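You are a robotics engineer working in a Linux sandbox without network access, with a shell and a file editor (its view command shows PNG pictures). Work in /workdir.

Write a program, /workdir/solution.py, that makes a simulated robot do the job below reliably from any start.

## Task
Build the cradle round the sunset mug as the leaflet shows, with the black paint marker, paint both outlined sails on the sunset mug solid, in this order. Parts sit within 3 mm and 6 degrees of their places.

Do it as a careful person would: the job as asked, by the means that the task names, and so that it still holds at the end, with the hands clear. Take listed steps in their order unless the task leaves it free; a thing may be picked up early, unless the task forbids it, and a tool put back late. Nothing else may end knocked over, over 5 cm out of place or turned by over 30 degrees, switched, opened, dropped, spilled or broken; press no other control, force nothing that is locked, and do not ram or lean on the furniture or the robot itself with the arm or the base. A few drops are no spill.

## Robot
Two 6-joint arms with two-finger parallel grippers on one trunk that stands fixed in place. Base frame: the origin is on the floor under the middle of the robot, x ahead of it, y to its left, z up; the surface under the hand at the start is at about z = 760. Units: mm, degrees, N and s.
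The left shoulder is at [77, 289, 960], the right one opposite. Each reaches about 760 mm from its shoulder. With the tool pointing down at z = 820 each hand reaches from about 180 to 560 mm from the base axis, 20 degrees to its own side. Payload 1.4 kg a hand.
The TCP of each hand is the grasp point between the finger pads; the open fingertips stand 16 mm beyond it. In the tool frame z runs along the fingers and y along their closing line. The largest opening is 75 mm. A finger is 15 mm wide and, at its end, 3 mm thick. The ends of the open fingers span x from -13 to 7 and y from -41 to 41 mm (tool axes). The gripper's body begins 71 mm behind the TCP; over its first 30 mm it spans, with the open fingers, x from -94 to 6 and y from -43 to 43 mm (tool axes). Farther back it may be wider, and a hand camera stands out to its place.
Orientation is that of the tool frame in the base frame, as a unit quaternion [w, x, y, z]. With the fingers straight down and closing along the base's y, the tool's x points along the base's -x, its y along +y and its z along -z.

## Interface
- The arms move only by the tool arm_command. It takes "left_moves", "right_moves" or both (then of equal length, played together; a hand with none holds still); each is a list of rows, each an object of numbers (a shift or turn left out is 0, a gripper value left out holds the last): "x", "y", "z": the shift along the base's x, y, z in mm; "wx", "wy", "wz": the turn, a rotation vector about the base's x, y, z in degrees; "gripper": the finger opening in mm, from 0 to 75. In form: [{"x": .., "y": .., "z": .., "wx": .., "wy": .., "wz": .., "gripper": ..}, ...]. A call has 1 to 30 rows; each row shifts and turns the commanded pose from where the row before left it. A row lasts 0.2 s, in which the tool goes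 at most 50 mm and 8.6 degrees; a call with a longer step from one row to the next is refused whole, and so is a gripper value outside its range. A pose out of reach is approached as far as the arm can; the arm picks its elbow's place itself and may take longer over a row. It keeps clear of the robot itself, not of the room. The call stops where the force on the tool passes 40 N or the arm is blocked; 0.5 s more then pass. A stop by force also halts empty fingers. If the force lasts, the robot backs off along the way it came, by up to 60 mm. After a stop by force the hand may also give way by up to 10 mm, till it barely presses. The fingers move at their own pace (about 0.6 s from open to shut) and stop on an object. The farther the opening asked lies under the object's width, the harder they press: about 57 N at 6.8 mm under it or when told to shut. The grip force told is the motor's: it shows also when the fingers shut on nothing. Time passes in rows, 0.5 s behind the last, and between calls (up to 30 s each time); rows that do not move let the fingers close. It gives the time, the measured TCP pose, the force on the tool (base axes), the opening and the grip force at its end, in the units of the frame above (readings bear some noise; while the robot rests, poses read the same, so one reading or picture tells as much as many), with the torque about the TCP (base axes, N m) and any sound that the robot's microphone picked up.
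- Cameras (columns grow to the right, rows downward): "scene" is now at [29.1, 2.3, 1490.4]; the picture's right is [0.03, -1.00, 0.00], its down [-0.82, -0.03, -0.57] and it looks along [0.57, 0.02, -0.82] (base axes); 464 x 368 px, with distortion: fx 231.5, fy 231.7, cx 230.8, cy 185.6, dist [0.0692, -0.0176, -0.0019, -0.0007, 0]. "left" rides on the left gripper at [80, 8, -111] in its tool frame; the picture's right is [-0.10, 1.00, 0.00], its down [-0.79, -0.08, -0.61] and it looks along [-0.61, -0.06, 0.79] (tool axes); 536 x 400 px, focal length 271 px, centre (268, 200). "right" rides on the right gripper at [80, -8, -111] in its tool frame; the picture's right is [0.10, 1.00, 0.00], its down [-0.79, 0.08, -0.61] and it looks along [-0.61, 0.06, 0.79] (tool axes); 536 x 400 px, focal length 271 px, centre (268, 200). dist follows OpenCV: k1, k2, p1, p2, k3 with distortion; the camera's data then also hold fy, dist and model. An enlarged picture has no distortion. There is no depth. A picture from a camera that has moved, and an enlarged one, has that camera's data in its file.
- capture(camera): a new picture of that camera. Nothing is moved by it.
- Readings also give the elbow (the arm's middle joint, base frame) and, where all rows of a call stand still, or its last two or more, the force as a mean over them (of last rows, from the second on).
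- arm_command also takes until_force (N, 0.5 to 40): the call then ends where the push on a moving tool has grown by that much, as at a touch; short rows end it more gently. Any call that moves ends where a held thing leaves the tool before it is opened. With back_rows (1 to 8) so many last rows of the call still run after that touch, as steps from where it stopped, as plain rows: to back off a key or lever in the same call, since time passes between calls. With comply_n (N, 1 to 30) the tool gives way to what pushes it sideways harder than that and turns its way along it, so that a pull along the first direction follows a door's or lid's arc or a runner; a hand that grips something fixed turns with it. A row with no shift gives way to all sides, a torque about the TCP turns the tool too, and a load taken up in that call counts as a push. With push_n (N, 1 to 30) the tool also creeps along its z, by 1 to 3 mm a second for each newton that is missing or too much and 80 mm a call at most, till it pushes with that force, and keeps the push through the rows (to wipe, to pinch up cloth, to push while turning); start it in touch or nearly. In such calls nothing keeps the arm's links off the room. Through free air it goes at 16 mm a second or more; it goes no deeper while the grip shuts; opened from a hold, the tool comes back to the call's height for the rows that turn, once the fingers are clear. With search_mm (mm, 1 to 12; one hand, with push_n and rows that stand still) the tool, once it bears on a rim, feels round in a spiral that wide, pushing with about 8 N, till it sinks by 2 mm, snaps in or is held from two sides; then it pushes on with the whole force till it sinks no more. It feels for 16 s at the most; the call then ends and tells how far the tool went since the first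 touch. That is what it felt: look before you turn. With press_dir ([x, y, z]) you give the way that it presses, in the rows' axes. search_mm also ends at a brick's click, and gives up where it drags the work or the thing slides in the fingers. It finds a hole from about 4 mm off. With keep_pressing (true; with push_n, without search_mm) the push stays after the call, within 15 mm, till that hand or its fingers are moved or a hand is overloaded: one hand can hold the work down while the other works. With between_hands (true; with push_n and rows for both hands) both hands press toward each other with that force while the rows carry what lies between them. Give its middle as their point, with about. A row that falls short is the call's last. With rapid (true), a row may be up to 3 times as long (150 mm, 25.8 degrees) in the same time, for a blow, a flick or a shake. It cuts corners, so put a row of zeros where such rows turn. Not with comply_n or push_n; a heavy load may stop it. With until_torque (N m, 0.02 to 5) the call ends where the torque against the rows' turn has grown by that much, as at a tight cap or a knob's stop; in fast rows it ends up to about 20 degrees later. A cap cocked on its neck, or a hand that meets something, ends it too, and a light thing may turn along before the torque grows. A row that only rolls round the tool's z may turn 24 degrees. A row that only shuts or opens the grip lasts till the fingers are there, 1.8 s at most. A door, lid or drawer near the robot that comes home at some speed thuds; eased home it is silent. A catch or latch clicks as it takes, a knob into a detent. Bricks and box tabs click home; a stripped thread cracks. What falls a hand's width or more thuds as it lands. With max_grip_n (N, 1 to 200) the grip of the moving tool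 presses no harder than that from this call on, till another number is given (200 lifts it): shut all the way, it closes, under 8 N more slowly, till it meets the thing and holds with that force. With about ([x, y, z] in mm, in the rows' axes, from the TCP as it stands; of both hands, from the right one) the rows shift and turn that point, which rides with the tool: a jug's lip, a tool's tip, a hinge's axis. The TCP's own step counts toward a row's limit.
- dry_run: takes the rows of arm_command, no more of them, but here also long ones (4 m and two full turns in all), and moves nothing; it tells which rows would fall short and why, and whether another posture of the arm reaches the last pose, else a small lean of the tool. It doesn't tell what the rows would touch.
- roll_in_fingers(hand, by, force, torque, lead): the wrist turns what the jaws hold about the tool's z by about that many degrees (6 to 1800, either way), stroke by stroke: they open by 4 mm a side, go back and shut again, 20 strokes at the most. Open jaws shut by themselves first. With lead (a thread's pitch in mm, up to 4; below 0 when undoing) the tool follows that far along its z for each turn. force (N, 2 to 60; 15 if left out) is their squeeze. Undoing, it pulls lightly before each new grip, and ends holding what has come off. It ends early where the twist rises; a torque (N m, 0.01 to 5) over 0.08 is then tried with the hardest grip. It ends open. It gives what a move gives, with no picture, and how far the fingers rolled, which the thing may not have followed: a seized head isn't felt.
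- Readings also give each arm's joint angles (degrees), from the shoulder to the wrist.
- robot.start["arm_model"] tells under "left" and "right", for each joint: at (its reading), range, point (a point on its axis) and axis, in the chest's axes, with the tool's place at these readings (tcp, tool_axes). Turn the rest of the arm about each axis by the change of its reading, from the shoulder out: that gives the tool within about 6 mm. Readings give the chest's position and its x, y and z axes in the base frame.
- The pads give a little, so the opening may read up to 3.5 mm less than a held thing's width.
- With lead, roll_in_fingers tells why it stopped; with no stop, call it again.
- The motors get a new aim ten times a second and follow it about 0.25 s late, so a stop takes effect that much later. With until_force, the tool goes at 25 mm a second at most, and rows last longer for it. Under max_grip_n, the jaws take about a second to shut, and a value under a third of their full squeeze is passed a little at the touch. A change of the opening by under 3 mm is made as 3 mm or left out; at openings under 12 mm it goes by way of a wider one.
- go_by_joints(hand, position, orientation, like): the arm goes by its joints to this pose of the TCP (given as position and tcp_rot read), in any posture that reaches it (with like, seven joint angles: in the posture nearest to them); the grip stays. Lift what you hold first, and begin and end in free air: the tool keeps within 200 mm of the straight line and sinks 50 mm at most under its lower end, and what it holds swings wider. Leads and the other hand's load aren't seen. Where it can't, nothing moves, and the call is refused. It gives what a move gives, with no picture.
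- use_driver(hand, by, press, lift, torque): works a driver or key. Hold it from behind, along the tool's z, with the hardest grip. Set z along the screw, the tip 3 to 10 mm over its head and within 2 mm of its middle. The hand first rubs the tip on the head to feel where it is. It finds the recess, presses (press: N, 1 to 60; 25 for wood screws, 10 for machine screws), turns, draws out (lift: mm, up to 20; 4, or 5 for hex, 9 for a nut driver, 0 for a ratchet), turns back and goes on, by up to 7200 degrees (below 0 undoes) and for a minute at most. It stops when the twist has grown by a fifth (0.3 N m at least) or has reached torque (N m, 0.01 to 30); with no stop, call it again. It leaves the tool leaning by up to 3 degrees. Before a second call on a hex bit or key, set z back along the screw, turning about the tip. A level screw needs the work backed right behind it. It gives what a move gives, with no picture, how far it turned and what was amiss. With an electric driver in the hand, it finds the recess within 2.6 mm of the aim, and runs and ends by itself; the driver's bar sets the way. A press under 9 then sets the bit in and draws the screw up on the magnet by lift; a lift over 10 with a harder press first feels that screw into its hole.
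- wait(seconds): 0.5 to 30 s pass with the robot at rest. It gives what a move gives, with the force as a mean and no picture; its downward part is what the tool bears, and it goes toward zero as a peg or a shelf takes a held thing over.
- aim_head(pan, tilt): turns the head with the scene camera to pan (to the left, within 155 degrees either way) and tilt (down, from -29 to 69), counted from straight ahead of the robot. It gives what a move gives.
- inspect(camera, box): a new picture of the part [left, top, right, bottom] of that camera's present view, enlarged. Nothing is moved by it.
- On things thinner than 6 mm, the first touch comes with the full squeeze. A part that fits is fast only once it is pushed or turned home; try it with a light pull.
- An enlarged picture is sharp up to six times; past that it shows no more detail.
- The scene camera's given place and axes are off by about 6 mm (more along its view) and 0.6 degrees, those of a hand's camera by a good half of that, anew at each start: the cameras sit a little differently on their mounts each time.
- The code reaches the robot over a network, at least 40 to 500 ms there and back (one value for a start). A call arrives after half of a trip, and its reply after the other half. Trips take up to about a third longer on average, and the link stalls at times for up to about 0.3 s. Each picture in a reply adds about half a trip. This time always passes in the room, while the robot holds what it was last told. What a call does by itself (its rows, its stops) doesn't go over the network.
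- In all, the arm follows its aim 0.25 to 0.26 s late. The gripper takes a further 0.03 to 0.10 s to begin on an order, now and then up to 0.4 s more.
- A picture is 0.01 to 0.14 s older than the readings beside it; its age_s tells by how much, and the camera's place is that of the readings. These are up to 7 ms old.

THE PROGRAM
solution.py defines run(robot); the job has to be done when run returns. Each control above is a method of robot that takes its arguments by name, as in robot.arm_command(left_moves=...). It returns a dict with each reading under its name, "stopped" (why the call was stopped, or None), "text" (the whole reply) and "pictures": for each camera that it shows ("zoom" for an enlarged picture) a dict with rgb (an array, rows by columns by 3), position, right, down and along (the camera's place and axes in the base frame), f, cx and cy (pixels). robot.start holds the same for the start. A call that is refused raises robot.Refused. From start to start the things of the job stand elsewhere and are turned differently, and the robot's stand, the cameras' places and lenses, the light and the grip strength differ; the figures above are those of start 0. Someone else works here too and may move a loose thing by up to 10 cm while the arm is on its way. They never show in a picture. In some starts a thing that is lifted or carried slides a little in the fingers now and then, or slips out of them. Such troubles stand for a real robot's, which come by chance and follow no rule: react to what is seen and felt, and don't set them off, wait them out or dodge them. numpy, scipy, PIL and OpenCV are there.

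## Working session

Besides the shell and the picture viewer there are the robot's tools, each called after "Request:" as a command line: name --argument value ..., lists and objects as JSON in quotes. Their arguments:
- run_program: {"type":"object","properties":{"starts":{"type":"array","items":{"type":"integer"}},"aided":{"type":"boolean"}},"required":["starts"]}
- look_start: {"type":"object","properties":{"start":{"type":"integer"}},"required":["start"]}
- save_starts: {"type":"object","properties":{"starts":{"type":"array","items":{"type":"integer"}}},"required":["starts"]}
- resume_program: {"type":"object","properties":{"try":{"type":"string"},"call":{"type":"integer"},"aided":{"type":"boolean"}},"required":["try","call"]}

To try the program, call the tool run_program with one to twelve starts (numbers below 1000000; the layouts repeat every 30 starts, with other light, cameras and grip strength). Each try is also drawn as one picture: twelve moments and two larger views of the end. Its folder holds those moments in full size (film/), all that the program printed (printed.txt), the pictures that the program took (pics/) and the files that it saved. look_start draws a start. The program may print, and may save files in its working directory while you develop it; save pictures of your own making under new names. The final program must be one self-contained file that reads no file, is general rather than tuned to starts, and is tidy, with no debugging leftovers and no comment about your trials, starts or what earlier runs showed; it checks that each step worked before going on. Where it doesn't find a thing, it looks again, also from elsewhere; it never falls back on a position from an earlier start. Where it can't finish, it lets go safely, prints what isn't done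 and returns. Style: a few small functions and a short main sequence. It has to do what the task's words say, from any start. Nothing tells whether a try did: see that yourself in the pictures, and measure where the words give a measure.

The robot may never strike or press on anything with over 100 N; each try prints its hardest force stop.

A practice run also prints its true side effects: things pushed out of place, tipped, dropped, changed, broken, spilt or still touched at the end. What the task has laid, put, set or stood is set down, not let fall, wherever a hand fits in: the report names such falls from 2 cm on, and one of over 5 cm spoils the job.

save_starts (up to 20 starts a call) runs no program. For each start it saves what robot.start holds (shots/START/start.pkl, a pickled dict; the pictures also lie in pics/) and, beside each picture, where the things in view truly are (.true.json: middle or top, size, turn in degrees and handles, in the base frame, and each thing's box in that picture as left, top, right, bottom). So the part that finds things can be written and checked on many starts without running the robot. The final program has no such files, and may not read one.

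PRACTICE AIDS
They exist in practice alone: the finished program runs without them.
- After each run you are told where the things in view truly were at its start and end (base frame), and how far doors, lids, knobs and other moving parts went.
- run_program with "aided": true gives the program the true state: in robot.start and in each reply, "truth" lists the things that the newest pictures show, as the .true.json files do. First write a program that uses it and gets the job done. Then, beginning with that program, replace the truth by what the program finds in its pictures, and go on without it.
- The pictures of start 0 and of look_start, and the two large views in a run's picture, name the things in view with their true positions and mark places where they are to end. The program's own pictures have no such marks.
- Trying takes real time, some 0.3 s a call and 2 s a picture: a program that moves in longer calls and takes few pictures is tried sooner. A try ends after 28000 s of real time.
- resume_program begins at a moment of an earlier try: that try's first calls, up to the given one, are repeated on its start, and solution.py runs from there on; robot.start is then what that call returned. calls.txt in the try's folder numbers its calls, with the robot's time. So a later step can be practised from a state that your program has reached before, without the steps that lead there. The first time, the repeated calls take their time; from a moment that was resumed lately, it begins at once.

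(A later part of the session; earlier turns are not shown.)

```bash
cd /workdir; wc src/*.py; ls runs | tail -20; ls dev
```

```text
   84   321  2180 src/s1_geom.py
  238  1905 13097 src/s2_shapes.py
  209  1474 11222 src/s3_vision.py
  192  1229  9952 src/s4_arm.py
  156  1116  8751 src/s5_bench.py
  168  1177  9626 src/s6_plan.py
  365  2261 17445 src/s7_skills.py
  249  1595 13051 src/s8_paint.py
   54   210  1890 src/s9_main.py
 1715 11288 87214 total
032_start7
034_start7
035_start1
035_start19
035_start3
035_start9
036_start19
037_start19
038_start19
039_start19
040_start31
040_start39
040_start43
040_start46
041_start39
042_start39
043_start34
043_start53
043_start56
043_start59
arm.py
c
cache
cases
e1.py
e_mug.py
e_paint.py
e_survey.py
ed.py
ex.py
ex2.py
fin
hook.py
keep.py
kin.py
l
load.py
mk.py
models.py
mont.py
pl
shapefit.py
sys1.pkl
t1.py
t10.py
t11.py
t12.py
t13.py
t14.py
t15.py
t16.py
t17.py
t18.py
t19.py
t2.py
t20.py
t21.py
t22.py
t23.py
t24.py
t25.py
t26.py
t27.py
t28.py
t29.py
t3.py
t30.py
t31.py
t32.py
t33.py
t34.py
t35.py
t36.py
t37.py
t4.py
t40.py
t41.py
t42.py
t43.py
t44.py
t45.py
t46.py
t47.py
t48.py
t49.py
t5.py
t50.py
t51.py
t52.py
t53.py
t6.py
t7.py
t8.py
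t9.py
v
vis.py
viz.py
x_cal.py
x_mug.py
x_mug2.py
x_paint.py
x_pen.py
x_round.py
x_short.py
```

```bash
cd /workdir; cat src/s1_geom.py src/s2_shapes.py src/s3_vision.py
```

```text
"""Builds the mug cradle as its leaflet shows, then paints the mug's two sails solid.

Things are found by fitting their shapes to pictures: roughly in the head camera, exactly in the
camera of the hand that works on them. Lengths are in mm, angles in degrees, poses 4 x 4 matrices.
"""
from collections import namedtuple
from contextlib import suppress
from itertools import product

import cv2
import numpy as np
from numpy.linalg import inv, norm
from scipy.spatial import ConvexHull
from scipy.spatial.transform import Rotation

TABLE = 760.0
SIDE = {"left": 1, "right": -1}
X, Y, Z = np.eye(3)
SIGHT = np.array([-.58, 0, .81])  # from a hand's camera to its TCP, in the tool's axes


class Setback(Exception):
    """A step did not work out; it may after a fresh look."""


# ---------------------------------------------------------------- poses

def shift(*p):
    T = np.eye(4)
    T[:3, 3] = np.ravel(p)
    return T


def turn(axes, *angles):
    """Turns about the moving axes, one after the other."""
    T = np.eye(4)
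    for axis, angle in zip(axes, np.radians(angles)):
        i, j = {"x": (1, 2), "y": (2, 0), "z": (0, 1)}[axis]
        c, s = np.cos(angle), np.sin(angle)
        T[:, [i, j]] = T[:, [i, j]] @ ((c, -s), (s, c))
    return T


def frame(y, z, origin=(0, 0, 0)):
    T = shift(origin)
    T[:3, :3] = np.c_[np.cross(y, z), y, z]
    return T


def spot(T):
    return T[..., :3, 3]


def moved_to(T, p):
    return shift(p - spot(T)) @ T


def apply(T, points):
    return np.asarray(points, float) @ T[:3, :3].T + T[:3, 3]


def unit(v):
    return v / np.maximum(norm(v, axis=-1, keepdims=True), 1e-9)


def gap(A, B):
    """The shift and rotation vector that take pose B to pose A."""
    return np.r_[spot(A) - spot(B), Rotation.from_matrix(A[:3, :3] @ B[:3, :3].T).as_rotvec(degrees=True)]


def nudge(T, step):
    out = shift(spot(T) + step[:3])
    out[:3, :3] = Rotation.from_rotvec(step[3:], degrees=True).as_matrix() @ T[:3, :3]
    return out


def between(A, B, count):
    return [nudge(A, gap(B, A) * k / count) for k in range(1, count + 1)]


def yaws(step):
    return np.array([turn("z", a) for a in np.arange(0, 360, step)])


# ---------------------------------------------------------------- shapes

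Solid = namedtuple("Solid", "corners planes paint")
Grip = namedtuple("Grip", "pick hold width cost")  # the tool in a thing's frame, before and after lifting it
HANDLE = [50 * X + r * turn("y", np.clip(105 - 15 * k, -95, 95))[:3, 0] for k, r in
          enumerate((30.8, 31.5, 33.1, 33.5, 33, 31.8, 30.3, 29.1, 29, 29.8, 31.4, 33.3, 34.5, 34.2, 33.6))]


def ring(r, at, n=24):
    a = np.arange(n) * 2 * np.pi / n
    return np.c_[r * np.cos(a), r * np.sin(a), 0 * a] + at


def rect(w, h, at, r=0):
    corners = np.array([(1, 1, 0), (-1, 1, 0), (-1, -1, 0), (1, -1, 0)]) * (w / 2 - r, h / 2 - r, 0) + at
    return np.vstack([np.roll(ring(r, c, 12), -3 * k, 0)[:4] for k, c in enumerate(corners)]) if r else corners


def block(w, h, z0, z1, x=0, y=0):
    return [rect(w, h, (x, y, z)) for z in (z0, z1)]


def cushion(w, h, z0, z1, r):
    arc = [(r - r * np.cos(a), r * np.sin(a) + .05) for a in np.radians([0, 30, 60, 90])]
    levels = [(z0 + d, k) for d, k in arc] + [(z1 - d, k) for d, k in arc[::-1]]
    return [rect(w - 2 * (r - k), h - 2 * (r - k), (0, 0, z), k) for z, k in levels]


def lathe(profile, n=24):
    return [ring(r, (0, 0, z), n) for r, z in profile]


def solids_of(loft, paint):
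    """A loft (a stack of outlines) as convex pieces; paint is one for all, or one for each piece."""
    hulls = [ConvexHull(np.vstack(pair)) for pair in zip(loft, loft[1:])]
    if isinstance(paint, str):
        whole = ConvexHull(np.vstack(loft))
        hulls = [whole] if whole.volume < 1.001 * sum(h.volume for h in hulls) else hulls
        paint = [paint] * len(hulls)
    return [Solid(h.points[h.vertices], np.unique(h.equations.round(4), axis=0), p.split()[0]) for h, p in zip(hulls, paint)]


def edges_of(loft):
    """Rows of: both ends, the normals of the faces to the right and left, and whether the edge is sharp."""
    a = np.array(loft, float)
    b = np.roll(a, -1, 1)
    walls = unit(np.cross(b[1:] - a[:-1], a[1:] - b[:-1]))
    first, last = (unit(np.cross(a[k], b[k]).sum(0)) + 0 * a[:1] for k in (0, -1))
    faces = np.vstack([-first, walls, last])
    rows = np.vstack([np.dstack(e).reshape(-1, 12) for e in
                      ((a, b, faces[:-1], faces[1:]), (a[:-1], a[1:], walls, np.roll(walls, 1, 1)))])
    return np.c_[rows, (rows[:, 6:9] * rows[:, 9:]).sum(1) < .6]


def border(line, normals, paints):
    """A line on a surface as edges, with the paints to its right."""
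    normals = (normals + 0 * line)[1:]
    return np.c_[line[:-1], line[1:], normals, normals, np.ones(len(normals))], paints.split()


def hole(rim, paint):
    return border(np.vstack([rim, rim[0]]), Z, paint)


def along_edges(edges, step):
    """Evenly spaced points on edges, with their directions and their edges' last columns."""
    run = edges[:, 3:6] - edges[:, :3]
    ends = np.cumsum(norm(run, axis=1))
    at = np.arange(step / 2, ends[-1], step)
    i = np.searchsorted(ends, at)
    return np.c_[edges[i, 3:6] - unit(run[i]) * (ends[i] - at)[:, None], unit(run[i]), edges[i, -1]]


class Shape:
    """Painted lofts, and borders that show on their faces."""

    def __init__(self, lofts, borders=()):
        self.solids = [s for loft, paint in lofts for s in solids_of(loft, paint)]
        self.paints = sorted({s.paint for s in self.solids})
        groups = [(edges_of(loft), " ".join(np.unique(paint)).split()) for loft, paint in lofts] + list(borders)
        self.edges = np.vstack([np.c_[edges, np.full(len(edges), k)] for k, (edges, _) in enumerate(groups)])
        self.edge_paints = [paints for _, paints in groups]
        self.corners = np.vstack([s.corners for s in self.solids])
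        self.low, self.high = self.corners.min(0), self.corners.max(0)
        self.radius = norm(self.corners, axis=1).max()
        self.slop = 2 if "blue" in self.paints else .8

    def distance(self, points, enough=30):
        """How far the points lie outside, up to enough."""
        out = np.full(len(points), float(enough))
        near = np.flatnonzero(((points > self.low - enough) & (points < self.high + enough)).all(1))
        for part, solid in product(np.array_split(near, 1 + len(near) // 20000), self.solids):
            out[part] = np.minimum(out[part], (points[part] @ solid.planes[:, :3].T + solid.planes[:, 3]).max(1))
        return out

    def skin(self, step):
        """Points on the edges and faces, about step apart."""
        points = [self.corners, along_edges(self.edges, step / 2)[:, :3]]
        blend = np.array([w for w in product(range(13), repeat=3) if sum(w) == 12]) / 12
        points += [(blend @ s.corners[ConvexHull(s.corners).simplices]).reshape(-1, 3) for s in self.solids]
        points = np.vstack(points)
        return points[np.unique(np.floor(points / step), axis=0, return_index=True)[1]]

    def hides(self, eye, points, margin):
        hidden = np.zeros(len(points), bool)
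        for solid in self.solids:
            rate = (points - eye) @ solid.planes[:, :3].T + 1e-9
            at = (margin - solid.planes @ np.r_[eye, 1]) / rate
            hidden |= np.where(rate < 0, at, 0).max(1) < np.where(rate > 0, at, 1).min(1)
        return hidden

    def outline(self, eye, step):
        """Points on the edges that show from eye, each with a face in view to the right of its direction."""
        sight = eye - self.edges[:, :3]
        right, left = ((unit(sight) * self.edges[:, k:k + 3]).sum(1) for k in (6, 9))
        edges = self.edges.copy()
        edges[left > right, :6] = np.roll(edges[left > right, :6], 3, 1)
        outline = along_edges(edges[(right * left < 0) | (np.maximum(right, left) * edges[:, 12] > .2)], step)
        return outline[~self.hides(eye, outline[:, :3], -.15)]


def pinches(axis, width, points, depths=(5, 9, 12.5), angles=range(0, 360, 10)):
    """Grips that close along axis on these points; the shallower they are, the more they cost."""
    axis = unit(np.array(axis, float))
    ahead = -Z if abs(axis[2]) < .01 else -Y
    tools = [(frame(sign * axis, ahead, p) @ turn("y", a) @ shift(0, 0, -depth), depth)
             for sign, p, depth, a in product((1, -1), points, depths, angles)]
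    return [Grip(T, T, width, (depth / 12) ** 4) for T, depth in tools]


class Kind(Shape):
    """A shape with the ways it rests, the turns that leave it unchanged and the ways to hold it."""

    def __init__(self, name, lofts, borders=(), rests=((0, 0),), twins=yaws(360), grips=(), weight=0.):
        super().__init__(lofts, borders)
        self.name, self.twins, self.weight = name, np.array(twins), weight
        self.rests = [turn("xyz", *angles) for angles in rests]
        self.grips = Grip(*(np.array([g[k] for g in grips]) for k in range(4)))
        self.points = self.skin(6 + self.radius / 10)


def mug_lofts():
    foot = [(34.7 + 6.3 * np.sin(a), -41.2 - 6.3 * np.cos(a)) for a in np.radians([0, 30, 60, 90])]
    body = lathe(foot + [(41, -5), (41, 30), (41, 45.7), (40.4, 47.1), (39, 47.7)], 48)
    handle = [at + ring(1, 0, 12)[:, :2] @ (3.8 * unit(at - 50 * X), 6.6 * Y) for at in HANDLE]
    return [(body, ["white"] * 3 + ["blue", "sunset", "red", "blue", "blue"]), (handle, "blue")]


def mug_borders():
    """The foot ring, the lip, and the print's lower end, horizon and side."""
    out, around = (np.array([turn("z", a)[:3, 0] for a in np.linspace(end, 360 - end, 40)]) for end in (50, 0))
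    return [border(35.8 * around - 47.5 * Z, -Z, "pale"), border(32.2 * around[::-1] - 47.5 * Z, -Z, "pale"),
            border(41 * around[::-1] + 45.7 * Z, around[::-1], "blue"),
            border(39 * out[::-1] - 45.7 * Z, unit(out[::-1] - Z), "blue"), border(41 * out[:22] - 7.8 * Z, out[:22], "blue"),
            border(41 * out[0] + np.outer((-41, 45.7), Z), out[0], "blue sunset red amber")]


def handle_pinches():
    """Upright fingers get deepest on the sloping handle; it turns into line with them as it is lifted."""
    def rolled(tool, k, roll):
        return shift(HANDLE[k]) @ turn("z", roll) @ shift(-HANDLE[k]) @ tool
    return [Grip(rolled(g.pick, k, roll), rolled(g.hold, k, -3) @ shift(-3 * Z), 9, shallow + 3 * (7 - k) ** 2 + (a / 22) ** 4)
            for k, (roll, shallow), a in product((4, 5, 6, 7), ((0, 20), (13, 2), (21, 0)), range(-49, 50, 7))
            for g in pinches(np.cross(Y, HANDLE[k + 1] - HANDLE[k - 1]), 9, [HANDLE[k]], [10.5], [a])]


def peg_pinches():
    """Grips near the upper end, but none in which the hand's camera sees the peg end on."""
    return [Grip(g.pick @ shift(-aside * X), g.hold @ shift(-aside * X), 14, g.cost + aside / 3) for aside in (0, 2.5)
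            for g in pinches(Y, 14, [(0, 0, 23)], (6, 12.5)) if g.hold[1, 1] > 0 and abs(g.hold[2, :3] @ SIGHT) < .95]


def vee_lofts():
    def slab(low, high):
        return [[(x, -8, low(z)), (x, 8, low(z)), (x, 8, high(z)), (x, -8, high(z))] for x, z in ((-33, 22), (0, 0), (33, 22))]
    return [(slab(lambda z: -22, lambda z: z - 2.2), "brown"), (slab(lambda z: z - 2.2, lambda z: z), "amber brown")]


BASE = Kind("cradle base", [(block(146, 170, 4, 22), "amber")],
            [hole(rim + 22 * Z, "amber") for rim in
             (rect(17.6, 67.6, (-29, 7, 0)), rect(17.6, 67.6, (31, 7, 0)), rect(51.6, 25.6, (-12, -63, 0)),
              ring(7.8, (-56.8, 7, 0)), ring(7.8, (56.8, 7, 0)), ring(7.8, (-31, 64, 0)))],
            grips=pinches(Y, 9.2, [(-12, -80.4, 21)], [12], range(-40, 41, 10)) + pinches(X, 42.4, [(1, 3, 18.5)], [12], (-20, 0, 20)))
SOCKET = shift(-153, 0, 21)  # where the board keeps the cork pad
BOARD = Kind("ware board", [(block(350, 100, 0, 10), "pale"), (block(120, 30, 9, 20, 105), "amber"),
                            (block(30, 60, 9, 20, SOCKET[0, 3]), "amber")])
MUG = Kind("sunset mug", mug_lofts(), mug_borders(), rests=[(90, 0, -26), (-90, 0, 26)], grips=handle_pinches(), weight=3.3)
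PEG = Kind("stop peg", [(lathe([(6, -32), (7, -31), (7, 31), (6, 32)]), "red")], rests=[(0, 0), (90, 0)],
           twins=[turn("x", flip) @ T for flip in (0, 180) for T in yaws(15)], grips=peg_pinches())
VEE = Kind("vee block", vee_lofts(), rests=[(0, 0), (90, 0), (0, 90), (180, 0)], twins=yaws(180),
           grips=pinches(X, 66, [(0, 0, 9)]) + pinches(Y, 16, [(0, 0, -6), (21, 0, 4)]))
REST = Kind("hand rest", [(block(24, 50, -33, 33), "brown")],
            [hole(rect(15.6, 37.6, 33 * Z), "brown"), border(rect(24, 50, 18 * Z)[[0, 1, 2, 3, 0]], (X, Y, -X, -Y, X), "brown")],
            rests=[(0, 0), (90, 0), (0, 90), (180, 0)], twins=yaws(180), weight=.5,
            grips=[g for axis, width in ((X, 24), (Y, 50)) for g in pinches(axis, width, [(0, 0, 21), (0, 0, -15)])])
PAD = Kind("cork pad", [(cushion(26, 54, -1, 11, 3), "amber"), (block(14, 36, -11, 0), "amber")],
           rests=[(0, 0), (0, 49), (0, 90), (180, 0)], twins=yaws(180),
           grips=pinches(Y, 54, [(0, 0, 5)]) + pinches(X, 26, [(0, 0, 5)]) + pinches(Z, 22, [(0, 0, 0)]))
MARKER = Kind("black paint marker",
              [(lathe([(5.2, -64.5), (6.25, -63.5), (6.25, 31.5)], 16), "black"),
               (lathe([(4.9, 30), (4.9, 43.2), (4.1, 43.5), (4.1, 48.9), (2.7, 49.2), (2.3, 59.7)], 16), "white"),
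               (lathe([(1.6, 58.7), (1.55, 61.4), (1.1, 63.8), (.45, 65)], 16), "black")],
              rests=[(0, 90)], twins=yaws(180), grips=pinches(Y, 12, [(0, 0, 8)], [11], range(0, 360, 5)))

# Each part's place on its host, how deep it sinks in, the side to come from and how far off it may end.
Step = namedtuple("Step", "kind host place depth away play", defaults=[4.5])
LEAFLET = [Step(VEE, BASE, shift(31, 7, 35) @ turn("z", 90), 9, (0, 0, 0)),
           Step(VEE, BASE, shift(-29, 7, 35) @ turn("z", 90), 9, (0, 0, 0)),
           Step(PEG, BASE, shift(-31, 64, 45), 9, (0, 10, 0)),
           Step(MUG, BASE, frame(Z, X, (0, 7, 84)), 0, (0, 0, 25), 9),
           Step(PEG, BASE, shift(56.8, 7, 45), 9, (30, 0, 0)),
           Step(PEG, BASE, shift(-56.8, 7, 45), 9, (-30, 0, 0)),
           Step(REST, BASE, shift(-12, -63, 46) @ turn("z", 90), 9, (0, -15, 0)),
           Step(PAD, REST, shift(0, 0, 36), 9, (0, -15, 0))]

FINGER = [rect(x1 - x0, thick, ((x0 + x1) / 2, thick / 2, z)) for z, x0, x1, thick in
          ((-71, -94, 8, 22), (-50, -94, 8, 22), (-34, -53, 7.5, 16), (-12, -32, 7, 7.5), (16, -6, 6.5, 2.8))]
WRIST = Shape([(loft, "black") for loft in (block(104, 96, -110, -62, -44), block(60, 60, -240, -110, -44),
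                                            block(90, 30, -135, -119, 30), block(40, 46, -143, -103, 88))])
PLATE = Shape([(block(380, 900, 785, 878), "black")])


def fingers(opening, levels=FINGER):
    right = [level + (0, opening / 2, 0) for level in levels]
    return Shape([(right, "black"), ([level[::-1] * (1, -1, 1) for level in right], "black")])


class Thing:
    """A shape somewhere; seat is the leaflet's step in which it was seen to sit."""

    def __init__(self, kind, pose, lost=False):
        self.kind, self.pose, self.lost, self.seat = kind, pose, lost, None

    @property
    def corners(self):
        return apply(self.pose, self.kind.corners)


# ---------------------------------------------------------------- pictures

# Each paint's range of hue, of saturation and of brightness, all from the logarithms of the colours.
PAINTS = {"pale": ((52, 85), (.09, .29), (-1, 9)), "amber": ((51.5, 68), (.3, .75), (-9, 9)),
          "brown": ((28, 51.5), (.17, .68), (-9, -.15)), "dusky": ((-15, 75), (.06, .68), (-9, -.55)),
          "red": ((-5, 28), (.55, 9), (-9, 9)), "pink": ((-15, 28), (.13, .55), (-9, 9)),
          "sunset": ((28, 88), (.55, 9), (-9, 9)), "blue": ((180, 230), (.25, 9), (-9, 9)),
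          "black": ((-999, 999), (-9, .22), (-9, -.65)), "white": ((-999, 999), (-9, .1), (-.65, 9))}
FADED = {"brown": ("pink", "dusky"), "red": ("pink",)}  # what paints may look like in glare or shade


def band(values, low, high, soft):
    return np.clip(np.minimum(values - low, high - values) / soft + .5, 0, 1)


def table_colour(rgb, limit=999):
    """The middle one of the light, greyish colours that stay under limit."""
    pixels = rgb.reshape(-1, 3)[::7].astype(np.float32) + 1
    pixels = pixels[pixels.max(1) < limit]
    grey = pixels[pixels.min(1) >= min(.8, (pixels.min(1) / (pixels.max(1) + 1)).max()) * pixels.max(1)]
    return np.median(grey[grey[:, 1] >= .7 * np.percentile(grey[:, 1], 85)], 0)


class View:
    """A picture, scaled so that the table is about 1, with its pinhole camera."""

    def __init__(self, image, pose, f, centre):
        self.image, self.pose, self.f, self.centre = image.astype(np.float32), pose, f, np.array(centre)
        self.eye, self.masks = spot(pose), {}
        self.light = cv2.GaussianBlur(self.image ** 2.2, (0, 0), .7)
        r, g, b = cv2.split(np.log(cv2.GaussianBlur(self.image, (0, 0), .8) + .04))
        self.tones = (np.degrees(np.arctan2(g - b, r - g)) + 60) % 360 - 60, np.hypot(r - g, g - b), r

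    def paint(self, *names):
        """How surely each pixel shows one of these paints."""
        if names not in self.masks:
            masks = [[band(t, *limits, soft) for t, limits, soft in zip(self.tones, PAINTS[n], (5, .06, .2))] for n in names]
            self.masks[names] = np.prod(masks, 1).sum(0).clip(0, 1).astype(np.float32)
        return self.masks[names]

    def faded(self, *names):
        return self.paint(*names, *(look for name in names for look in FADED.get(name, ())))

    def project(self, points):
        q = (points - self.eye) @ self.pose[:3, :3]
        return q[..., :2] / np.maximum(q[..., 2:], 5) * self.f + self.centre

    def ray(self, uv):
        flat = (np.asarray(uv) - self.centre) / self.f
        return flat @ self.pose[:3, :2].T + self.pose[:3, 2]

    def on_level(self, uv, z):
        ray = self.ray(uv)
        return self.eye + ray * (z - self.eye[2]) / ray[..., 2:]

    def inside(self, uv, margin=3):
        return ((uv > margin) & (uv < np.array(self.image.shape[1::-1]) - 1 - margin)).all(-1)

    def toward(self, point, pixel, size):
        """This picture as a small camera at the same place would see it, aimed at point."""
        ahead = unit(point - self.eye)
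        pose = frame(unit(np.cross(ahead, self.pose[:3, 0])), ahead, self.eye)
        f, centre = norm(point - self.eye) / pixel, (size - 1) / 2
        rays = (np.dstack(np.meshgrid(range(size), range(size))) - centre) / f @ pose[:3, :2].T + ahead
        smooth = cv2.GaussianBlur(self.image, (0, 0), .3 * self.f / f + .1)
        return View(sample(smooth, self.project(self.eye + 100 * rays)), pose, f, (centre, centre))

    def cover(self, things, paint=None, grow=1):
        """The pixels where the things show, or their parts of one paint."""
        mask = np.zeros(self.image.shape[:2], np.uint8)
        for thing in things:
            for solid in thing.kind.solids:
                if paint is None or solid.paint in (paint, "any"):
                    fill(mask, self.project(apply(thing.pose, solid.corners)), 1)
        return cv2.dilate(mask, disc(grow))


def picture_view(picture, pose=None, like=None):
    """A robot's picture as a View; like is a picture of the same camera that shows its colour cast."""
    if pose is None:
        ahead = unit(np.array(picture["along"]))
        pose = frame(unit(np.cross(ahead, picture["right"])), ahead, picture["position"])
    white = table_colour((like or picture)["rgb"], 240)
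    rgb = picture["rgb"] * (white[1] / white)
    return View(rgb / max(table_colour(rgb)[1], np.percentile(rgb[..., 0], 70)), pose, picture["f"], (picture["cx"], picture["cy"]))


def enlarge(robot, camera, lens, points, margin):
    """A new picture of the part of a camera's view that holds these points, given in its own frame."""
    size = np.array(lens["rgb"].shape[1::-1])
    low, high = ((points[:, :2] + m) / points[:, 2:].clip(20) * lens["f"] + (lens["cx"], lens["cy"]) for m in (-margin, margin))
    low, high = low.min(0).clip(0, size - 40), high.max(0).clip(40, size)
    if (high - low > .9 * size[0]).any():
        return robot.capture(camera=camera)["pictures"][camera]
    return robot.inspect(camera=camera, box=np.r_[low, high].astype(int).tolist())["pictures"]["zoom"]


def sample(image, uv):
    uv = uv.astype(np.float32)
    return cv2.remap(image, uv[..., 0], uv[..., 1], cv2.INTER_LINEAR, borderMode=cv2.BORDER_REPLICATE)


def disc(radius):
    return cv2.getStructuringElement(cv2.MORPH_ELLIPSE, (2 * radius + 1, 2 * radius + 1))


def fill(mask, uv, value):
    cv2.fillConvexPoly(mask, cv2.convexHull((uv.clip(-9000, 9000) * 8).astype(np.int32)), value, shift=3)


def shown_outline(shape, T, eye, step, others):
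    outline = shape.outline(apply(inv(T), eye), step)
    for other in others:
        back, margin = inv(other.pose), -1 if other.kind in (BASE, BOARD) else 1
        outline = outline[~other.kind.hides(apply(back, eye), apply(back @ T, outline[:, :3]), margin)]
    return outline


def edges_across(view, uv, normal, reach, paints, groups):
    """Offsets and strengths of the picture's edges along each normal that have the right paint behind them."""
    steps = np.arange(-reach - 3, reach + 4.)
    line = uv[:, None] + normal[:, None] * steps[:, None]
    light = sum(sample(view.light, line + side * normal[:, None, ::-1] * (1, -1)) for side in (-1.5, 0, 1.5)) / 3
    slope = norm(light[:, 3:-1] - light[:, 1:-3], axis=2)
    a, b, c = slope[:, :-2], slope[:, 1:-1], slope[:, 2:]
    offset = steps[3:-3] + np.clip(.5 * (a - c) / np.minimum(a - 2 * b + c, -1e-6), -.5, .5)
    tone = light ** .3
    strength = np.clip(norm(tone[:, 4:-2] - tone[:, 2:-4], axis=2) * 12 - .25, 0, 1)
    paint = sum(sample(view.faded(*paints[int(k)]), line) * (groups == k)[:, None] for k in np.unique(groups))
    return offset, strength * ((b >= a) & (b > c)) * (paint[:, :-6] * (1 - .4 * paint[:, 6:]) + .05)


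def likely_steps(T, doubt, axes):
    """The nudges of T, as columns, that shift and turn it by doubt along and about these axes."""
    R = axes[:3, :3]
    return np.block([[R, np.radians(np.cross(R.T, spot(T) - spot(axes)).T)], [0 * R, R]]) * doubt


def fit(shape, start, view, slack, doubt, others=(), axes=None, guess=np.zeros(6)):
    """Moves a shape onto the picture's edges from up to slack away, beginning guess times its doubt off.

    Returns the pose, and for each point of the outline whether an edge lies there."""
    steps = likely_steps(start, doubt, shift(spot(start)) if axes is None else axes)
    T, prior = nudge(start, steps @ guess), inv(steps @ steps.T)
    pixel = norm(spot(T) - view.eye) / view.f
    for reach in (np.geomspace(slack, shape.slop, 4) / pixel).clip(3).round():
        outline = shown_outline(shape, T, view.eye, 4 * pixel, others)
        points, runs, groups = np.hsplit(outline[view.inside(view.project(apply(T, outline[:, :3])))], (3, 6))
        if len(points) < 12:
            return start, np.zeros(1, bool)
        uv = view.project(apply(T, points))
        normal = unit(view.project(apply(T, points + .1 * runs)) - uv)[:, ::-1] * (1, -1)
        offset, strength = edges_across(view, uv, normal, reach, shape.edge_paints, groups[:, 0])
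        for spread in reach * np.array([.6, .45, .3, .25]):
            seen = apply(T, points)
            q = apply(inv(view.pose), seen)
            miss = offset - ((view.project(seen) - uv) * normal).sum(1)[:, None]
            vote = strength * np.exp(-.5 * (miss / spread) ** 2)
            votes = vote.sum(1)
            J = np.c_[normal, -(normal * q[:, :2]).sum(1) / q[:, 2]] * (view.f / q[:, 2:]) @ view.pose[:3, :3].T
            J = np.c_[J, np.radians(np.cross(seen - spot(T), J))]
            JW = J.T * votes / (votes + .15) / spread ** 2 * min(1, 80 / len(points))
            T = nudge(T, np.linalg.solve(JW @ J + prior, JW @ ((vote * miss).sum(1) / (votes + 1e-9)) - prior @ gap(T, start)))
    return T, votes > .1


def best_fit(shape, start, view, doubt, others, axes=None, tries=60):
    """Fits from wider and wider guesses till one is good; gives the share of edges found, and the pose."""
    best = (0, start)
    for k, guess in enumerate(np.random.default_rng(0).normal(size=(tries, 6)) * np.linspace(0, 3, tries)[:, None] ** .5):
        pose, hits = fit(shape, start, view, 2 + max(doubt[:3]) * (1 + k % 3), doubt, others, axes, guess)
        best = max(best, (hits.mean() - .004 * norm(gap(pose, start)), pose), key=lambda b: b[0])
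        if best[0] > .88 - k / 200:
            break
    return best


def match_paints(kind, turns, view, near, slack, others):
    """For each turn of a kind: how well its paints fit the picture within slack of near, and on which ray."""
    pixel, size = kind.radius / 22, 58
    play = int(slack / pixel) + 1
    small = view.toward(near, pixel, size + 2 * play)
    masks = {p: (.4 * small.paint(p) + .6 * small.faded(p), small.cover(others, p).astype(np.float32)) for p in kind.paints}
    own = np.dstack([mask * (1 - .5 * taken) for mask, taken in masks.values()])
    stray = sum(mask * (1 - taken) for p, (mask, taken) in masks.items() if p != "white")
    scores, rays = [], []
    for T in turns:
        T, labels = moved_to(T, near), np.zeros((size, size), np.uint8)
        placed = [(apply(T, s.corners), kind.paints.index(s.paint) + 1) for s in kind.solids]
        for corners, label in sorted(placed, key=lambda s: -norm(s[0].mean(0) - view.eye)):
            fill(labels, small.project(corners) - play, label)
        body = (labels > 0).astype(np.float32)
        layers = (labels[..., None] == 1 + np.arange(len(kind.paints))).astype(np.float32)
        around = cv2.matchTemplate(stray, cv2.dilate(body, disc(4)) - body, cv2.TM_CCORR)
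        _, score, _, at = cv2.minMaxLoc(cv2.matchTemplate(own, layers, cv2.TM_CCORR) / (body.sum() + around))
        scores.append(score)
        rays.append(small.ray(small.centre + at - play))
    return np.array(scores), unit(np.array(rays))


def best_distinct(kind, turns, scores, count):
    """Indices of the best scoring turns of a kind, no two of them alike."""
    scores, chosen = scores.copy(), []
    while len(chosen) < count and scores.max() > 0:
        chosen.append(scores.argmax())
        scores[np.einsum("aij,bij->ab", turns[:, :3, :3], (turns[chosen[-1]] @ kind.twins)[:, :3, :3]).max(1) > 2.8] = 0
    return chosen
```

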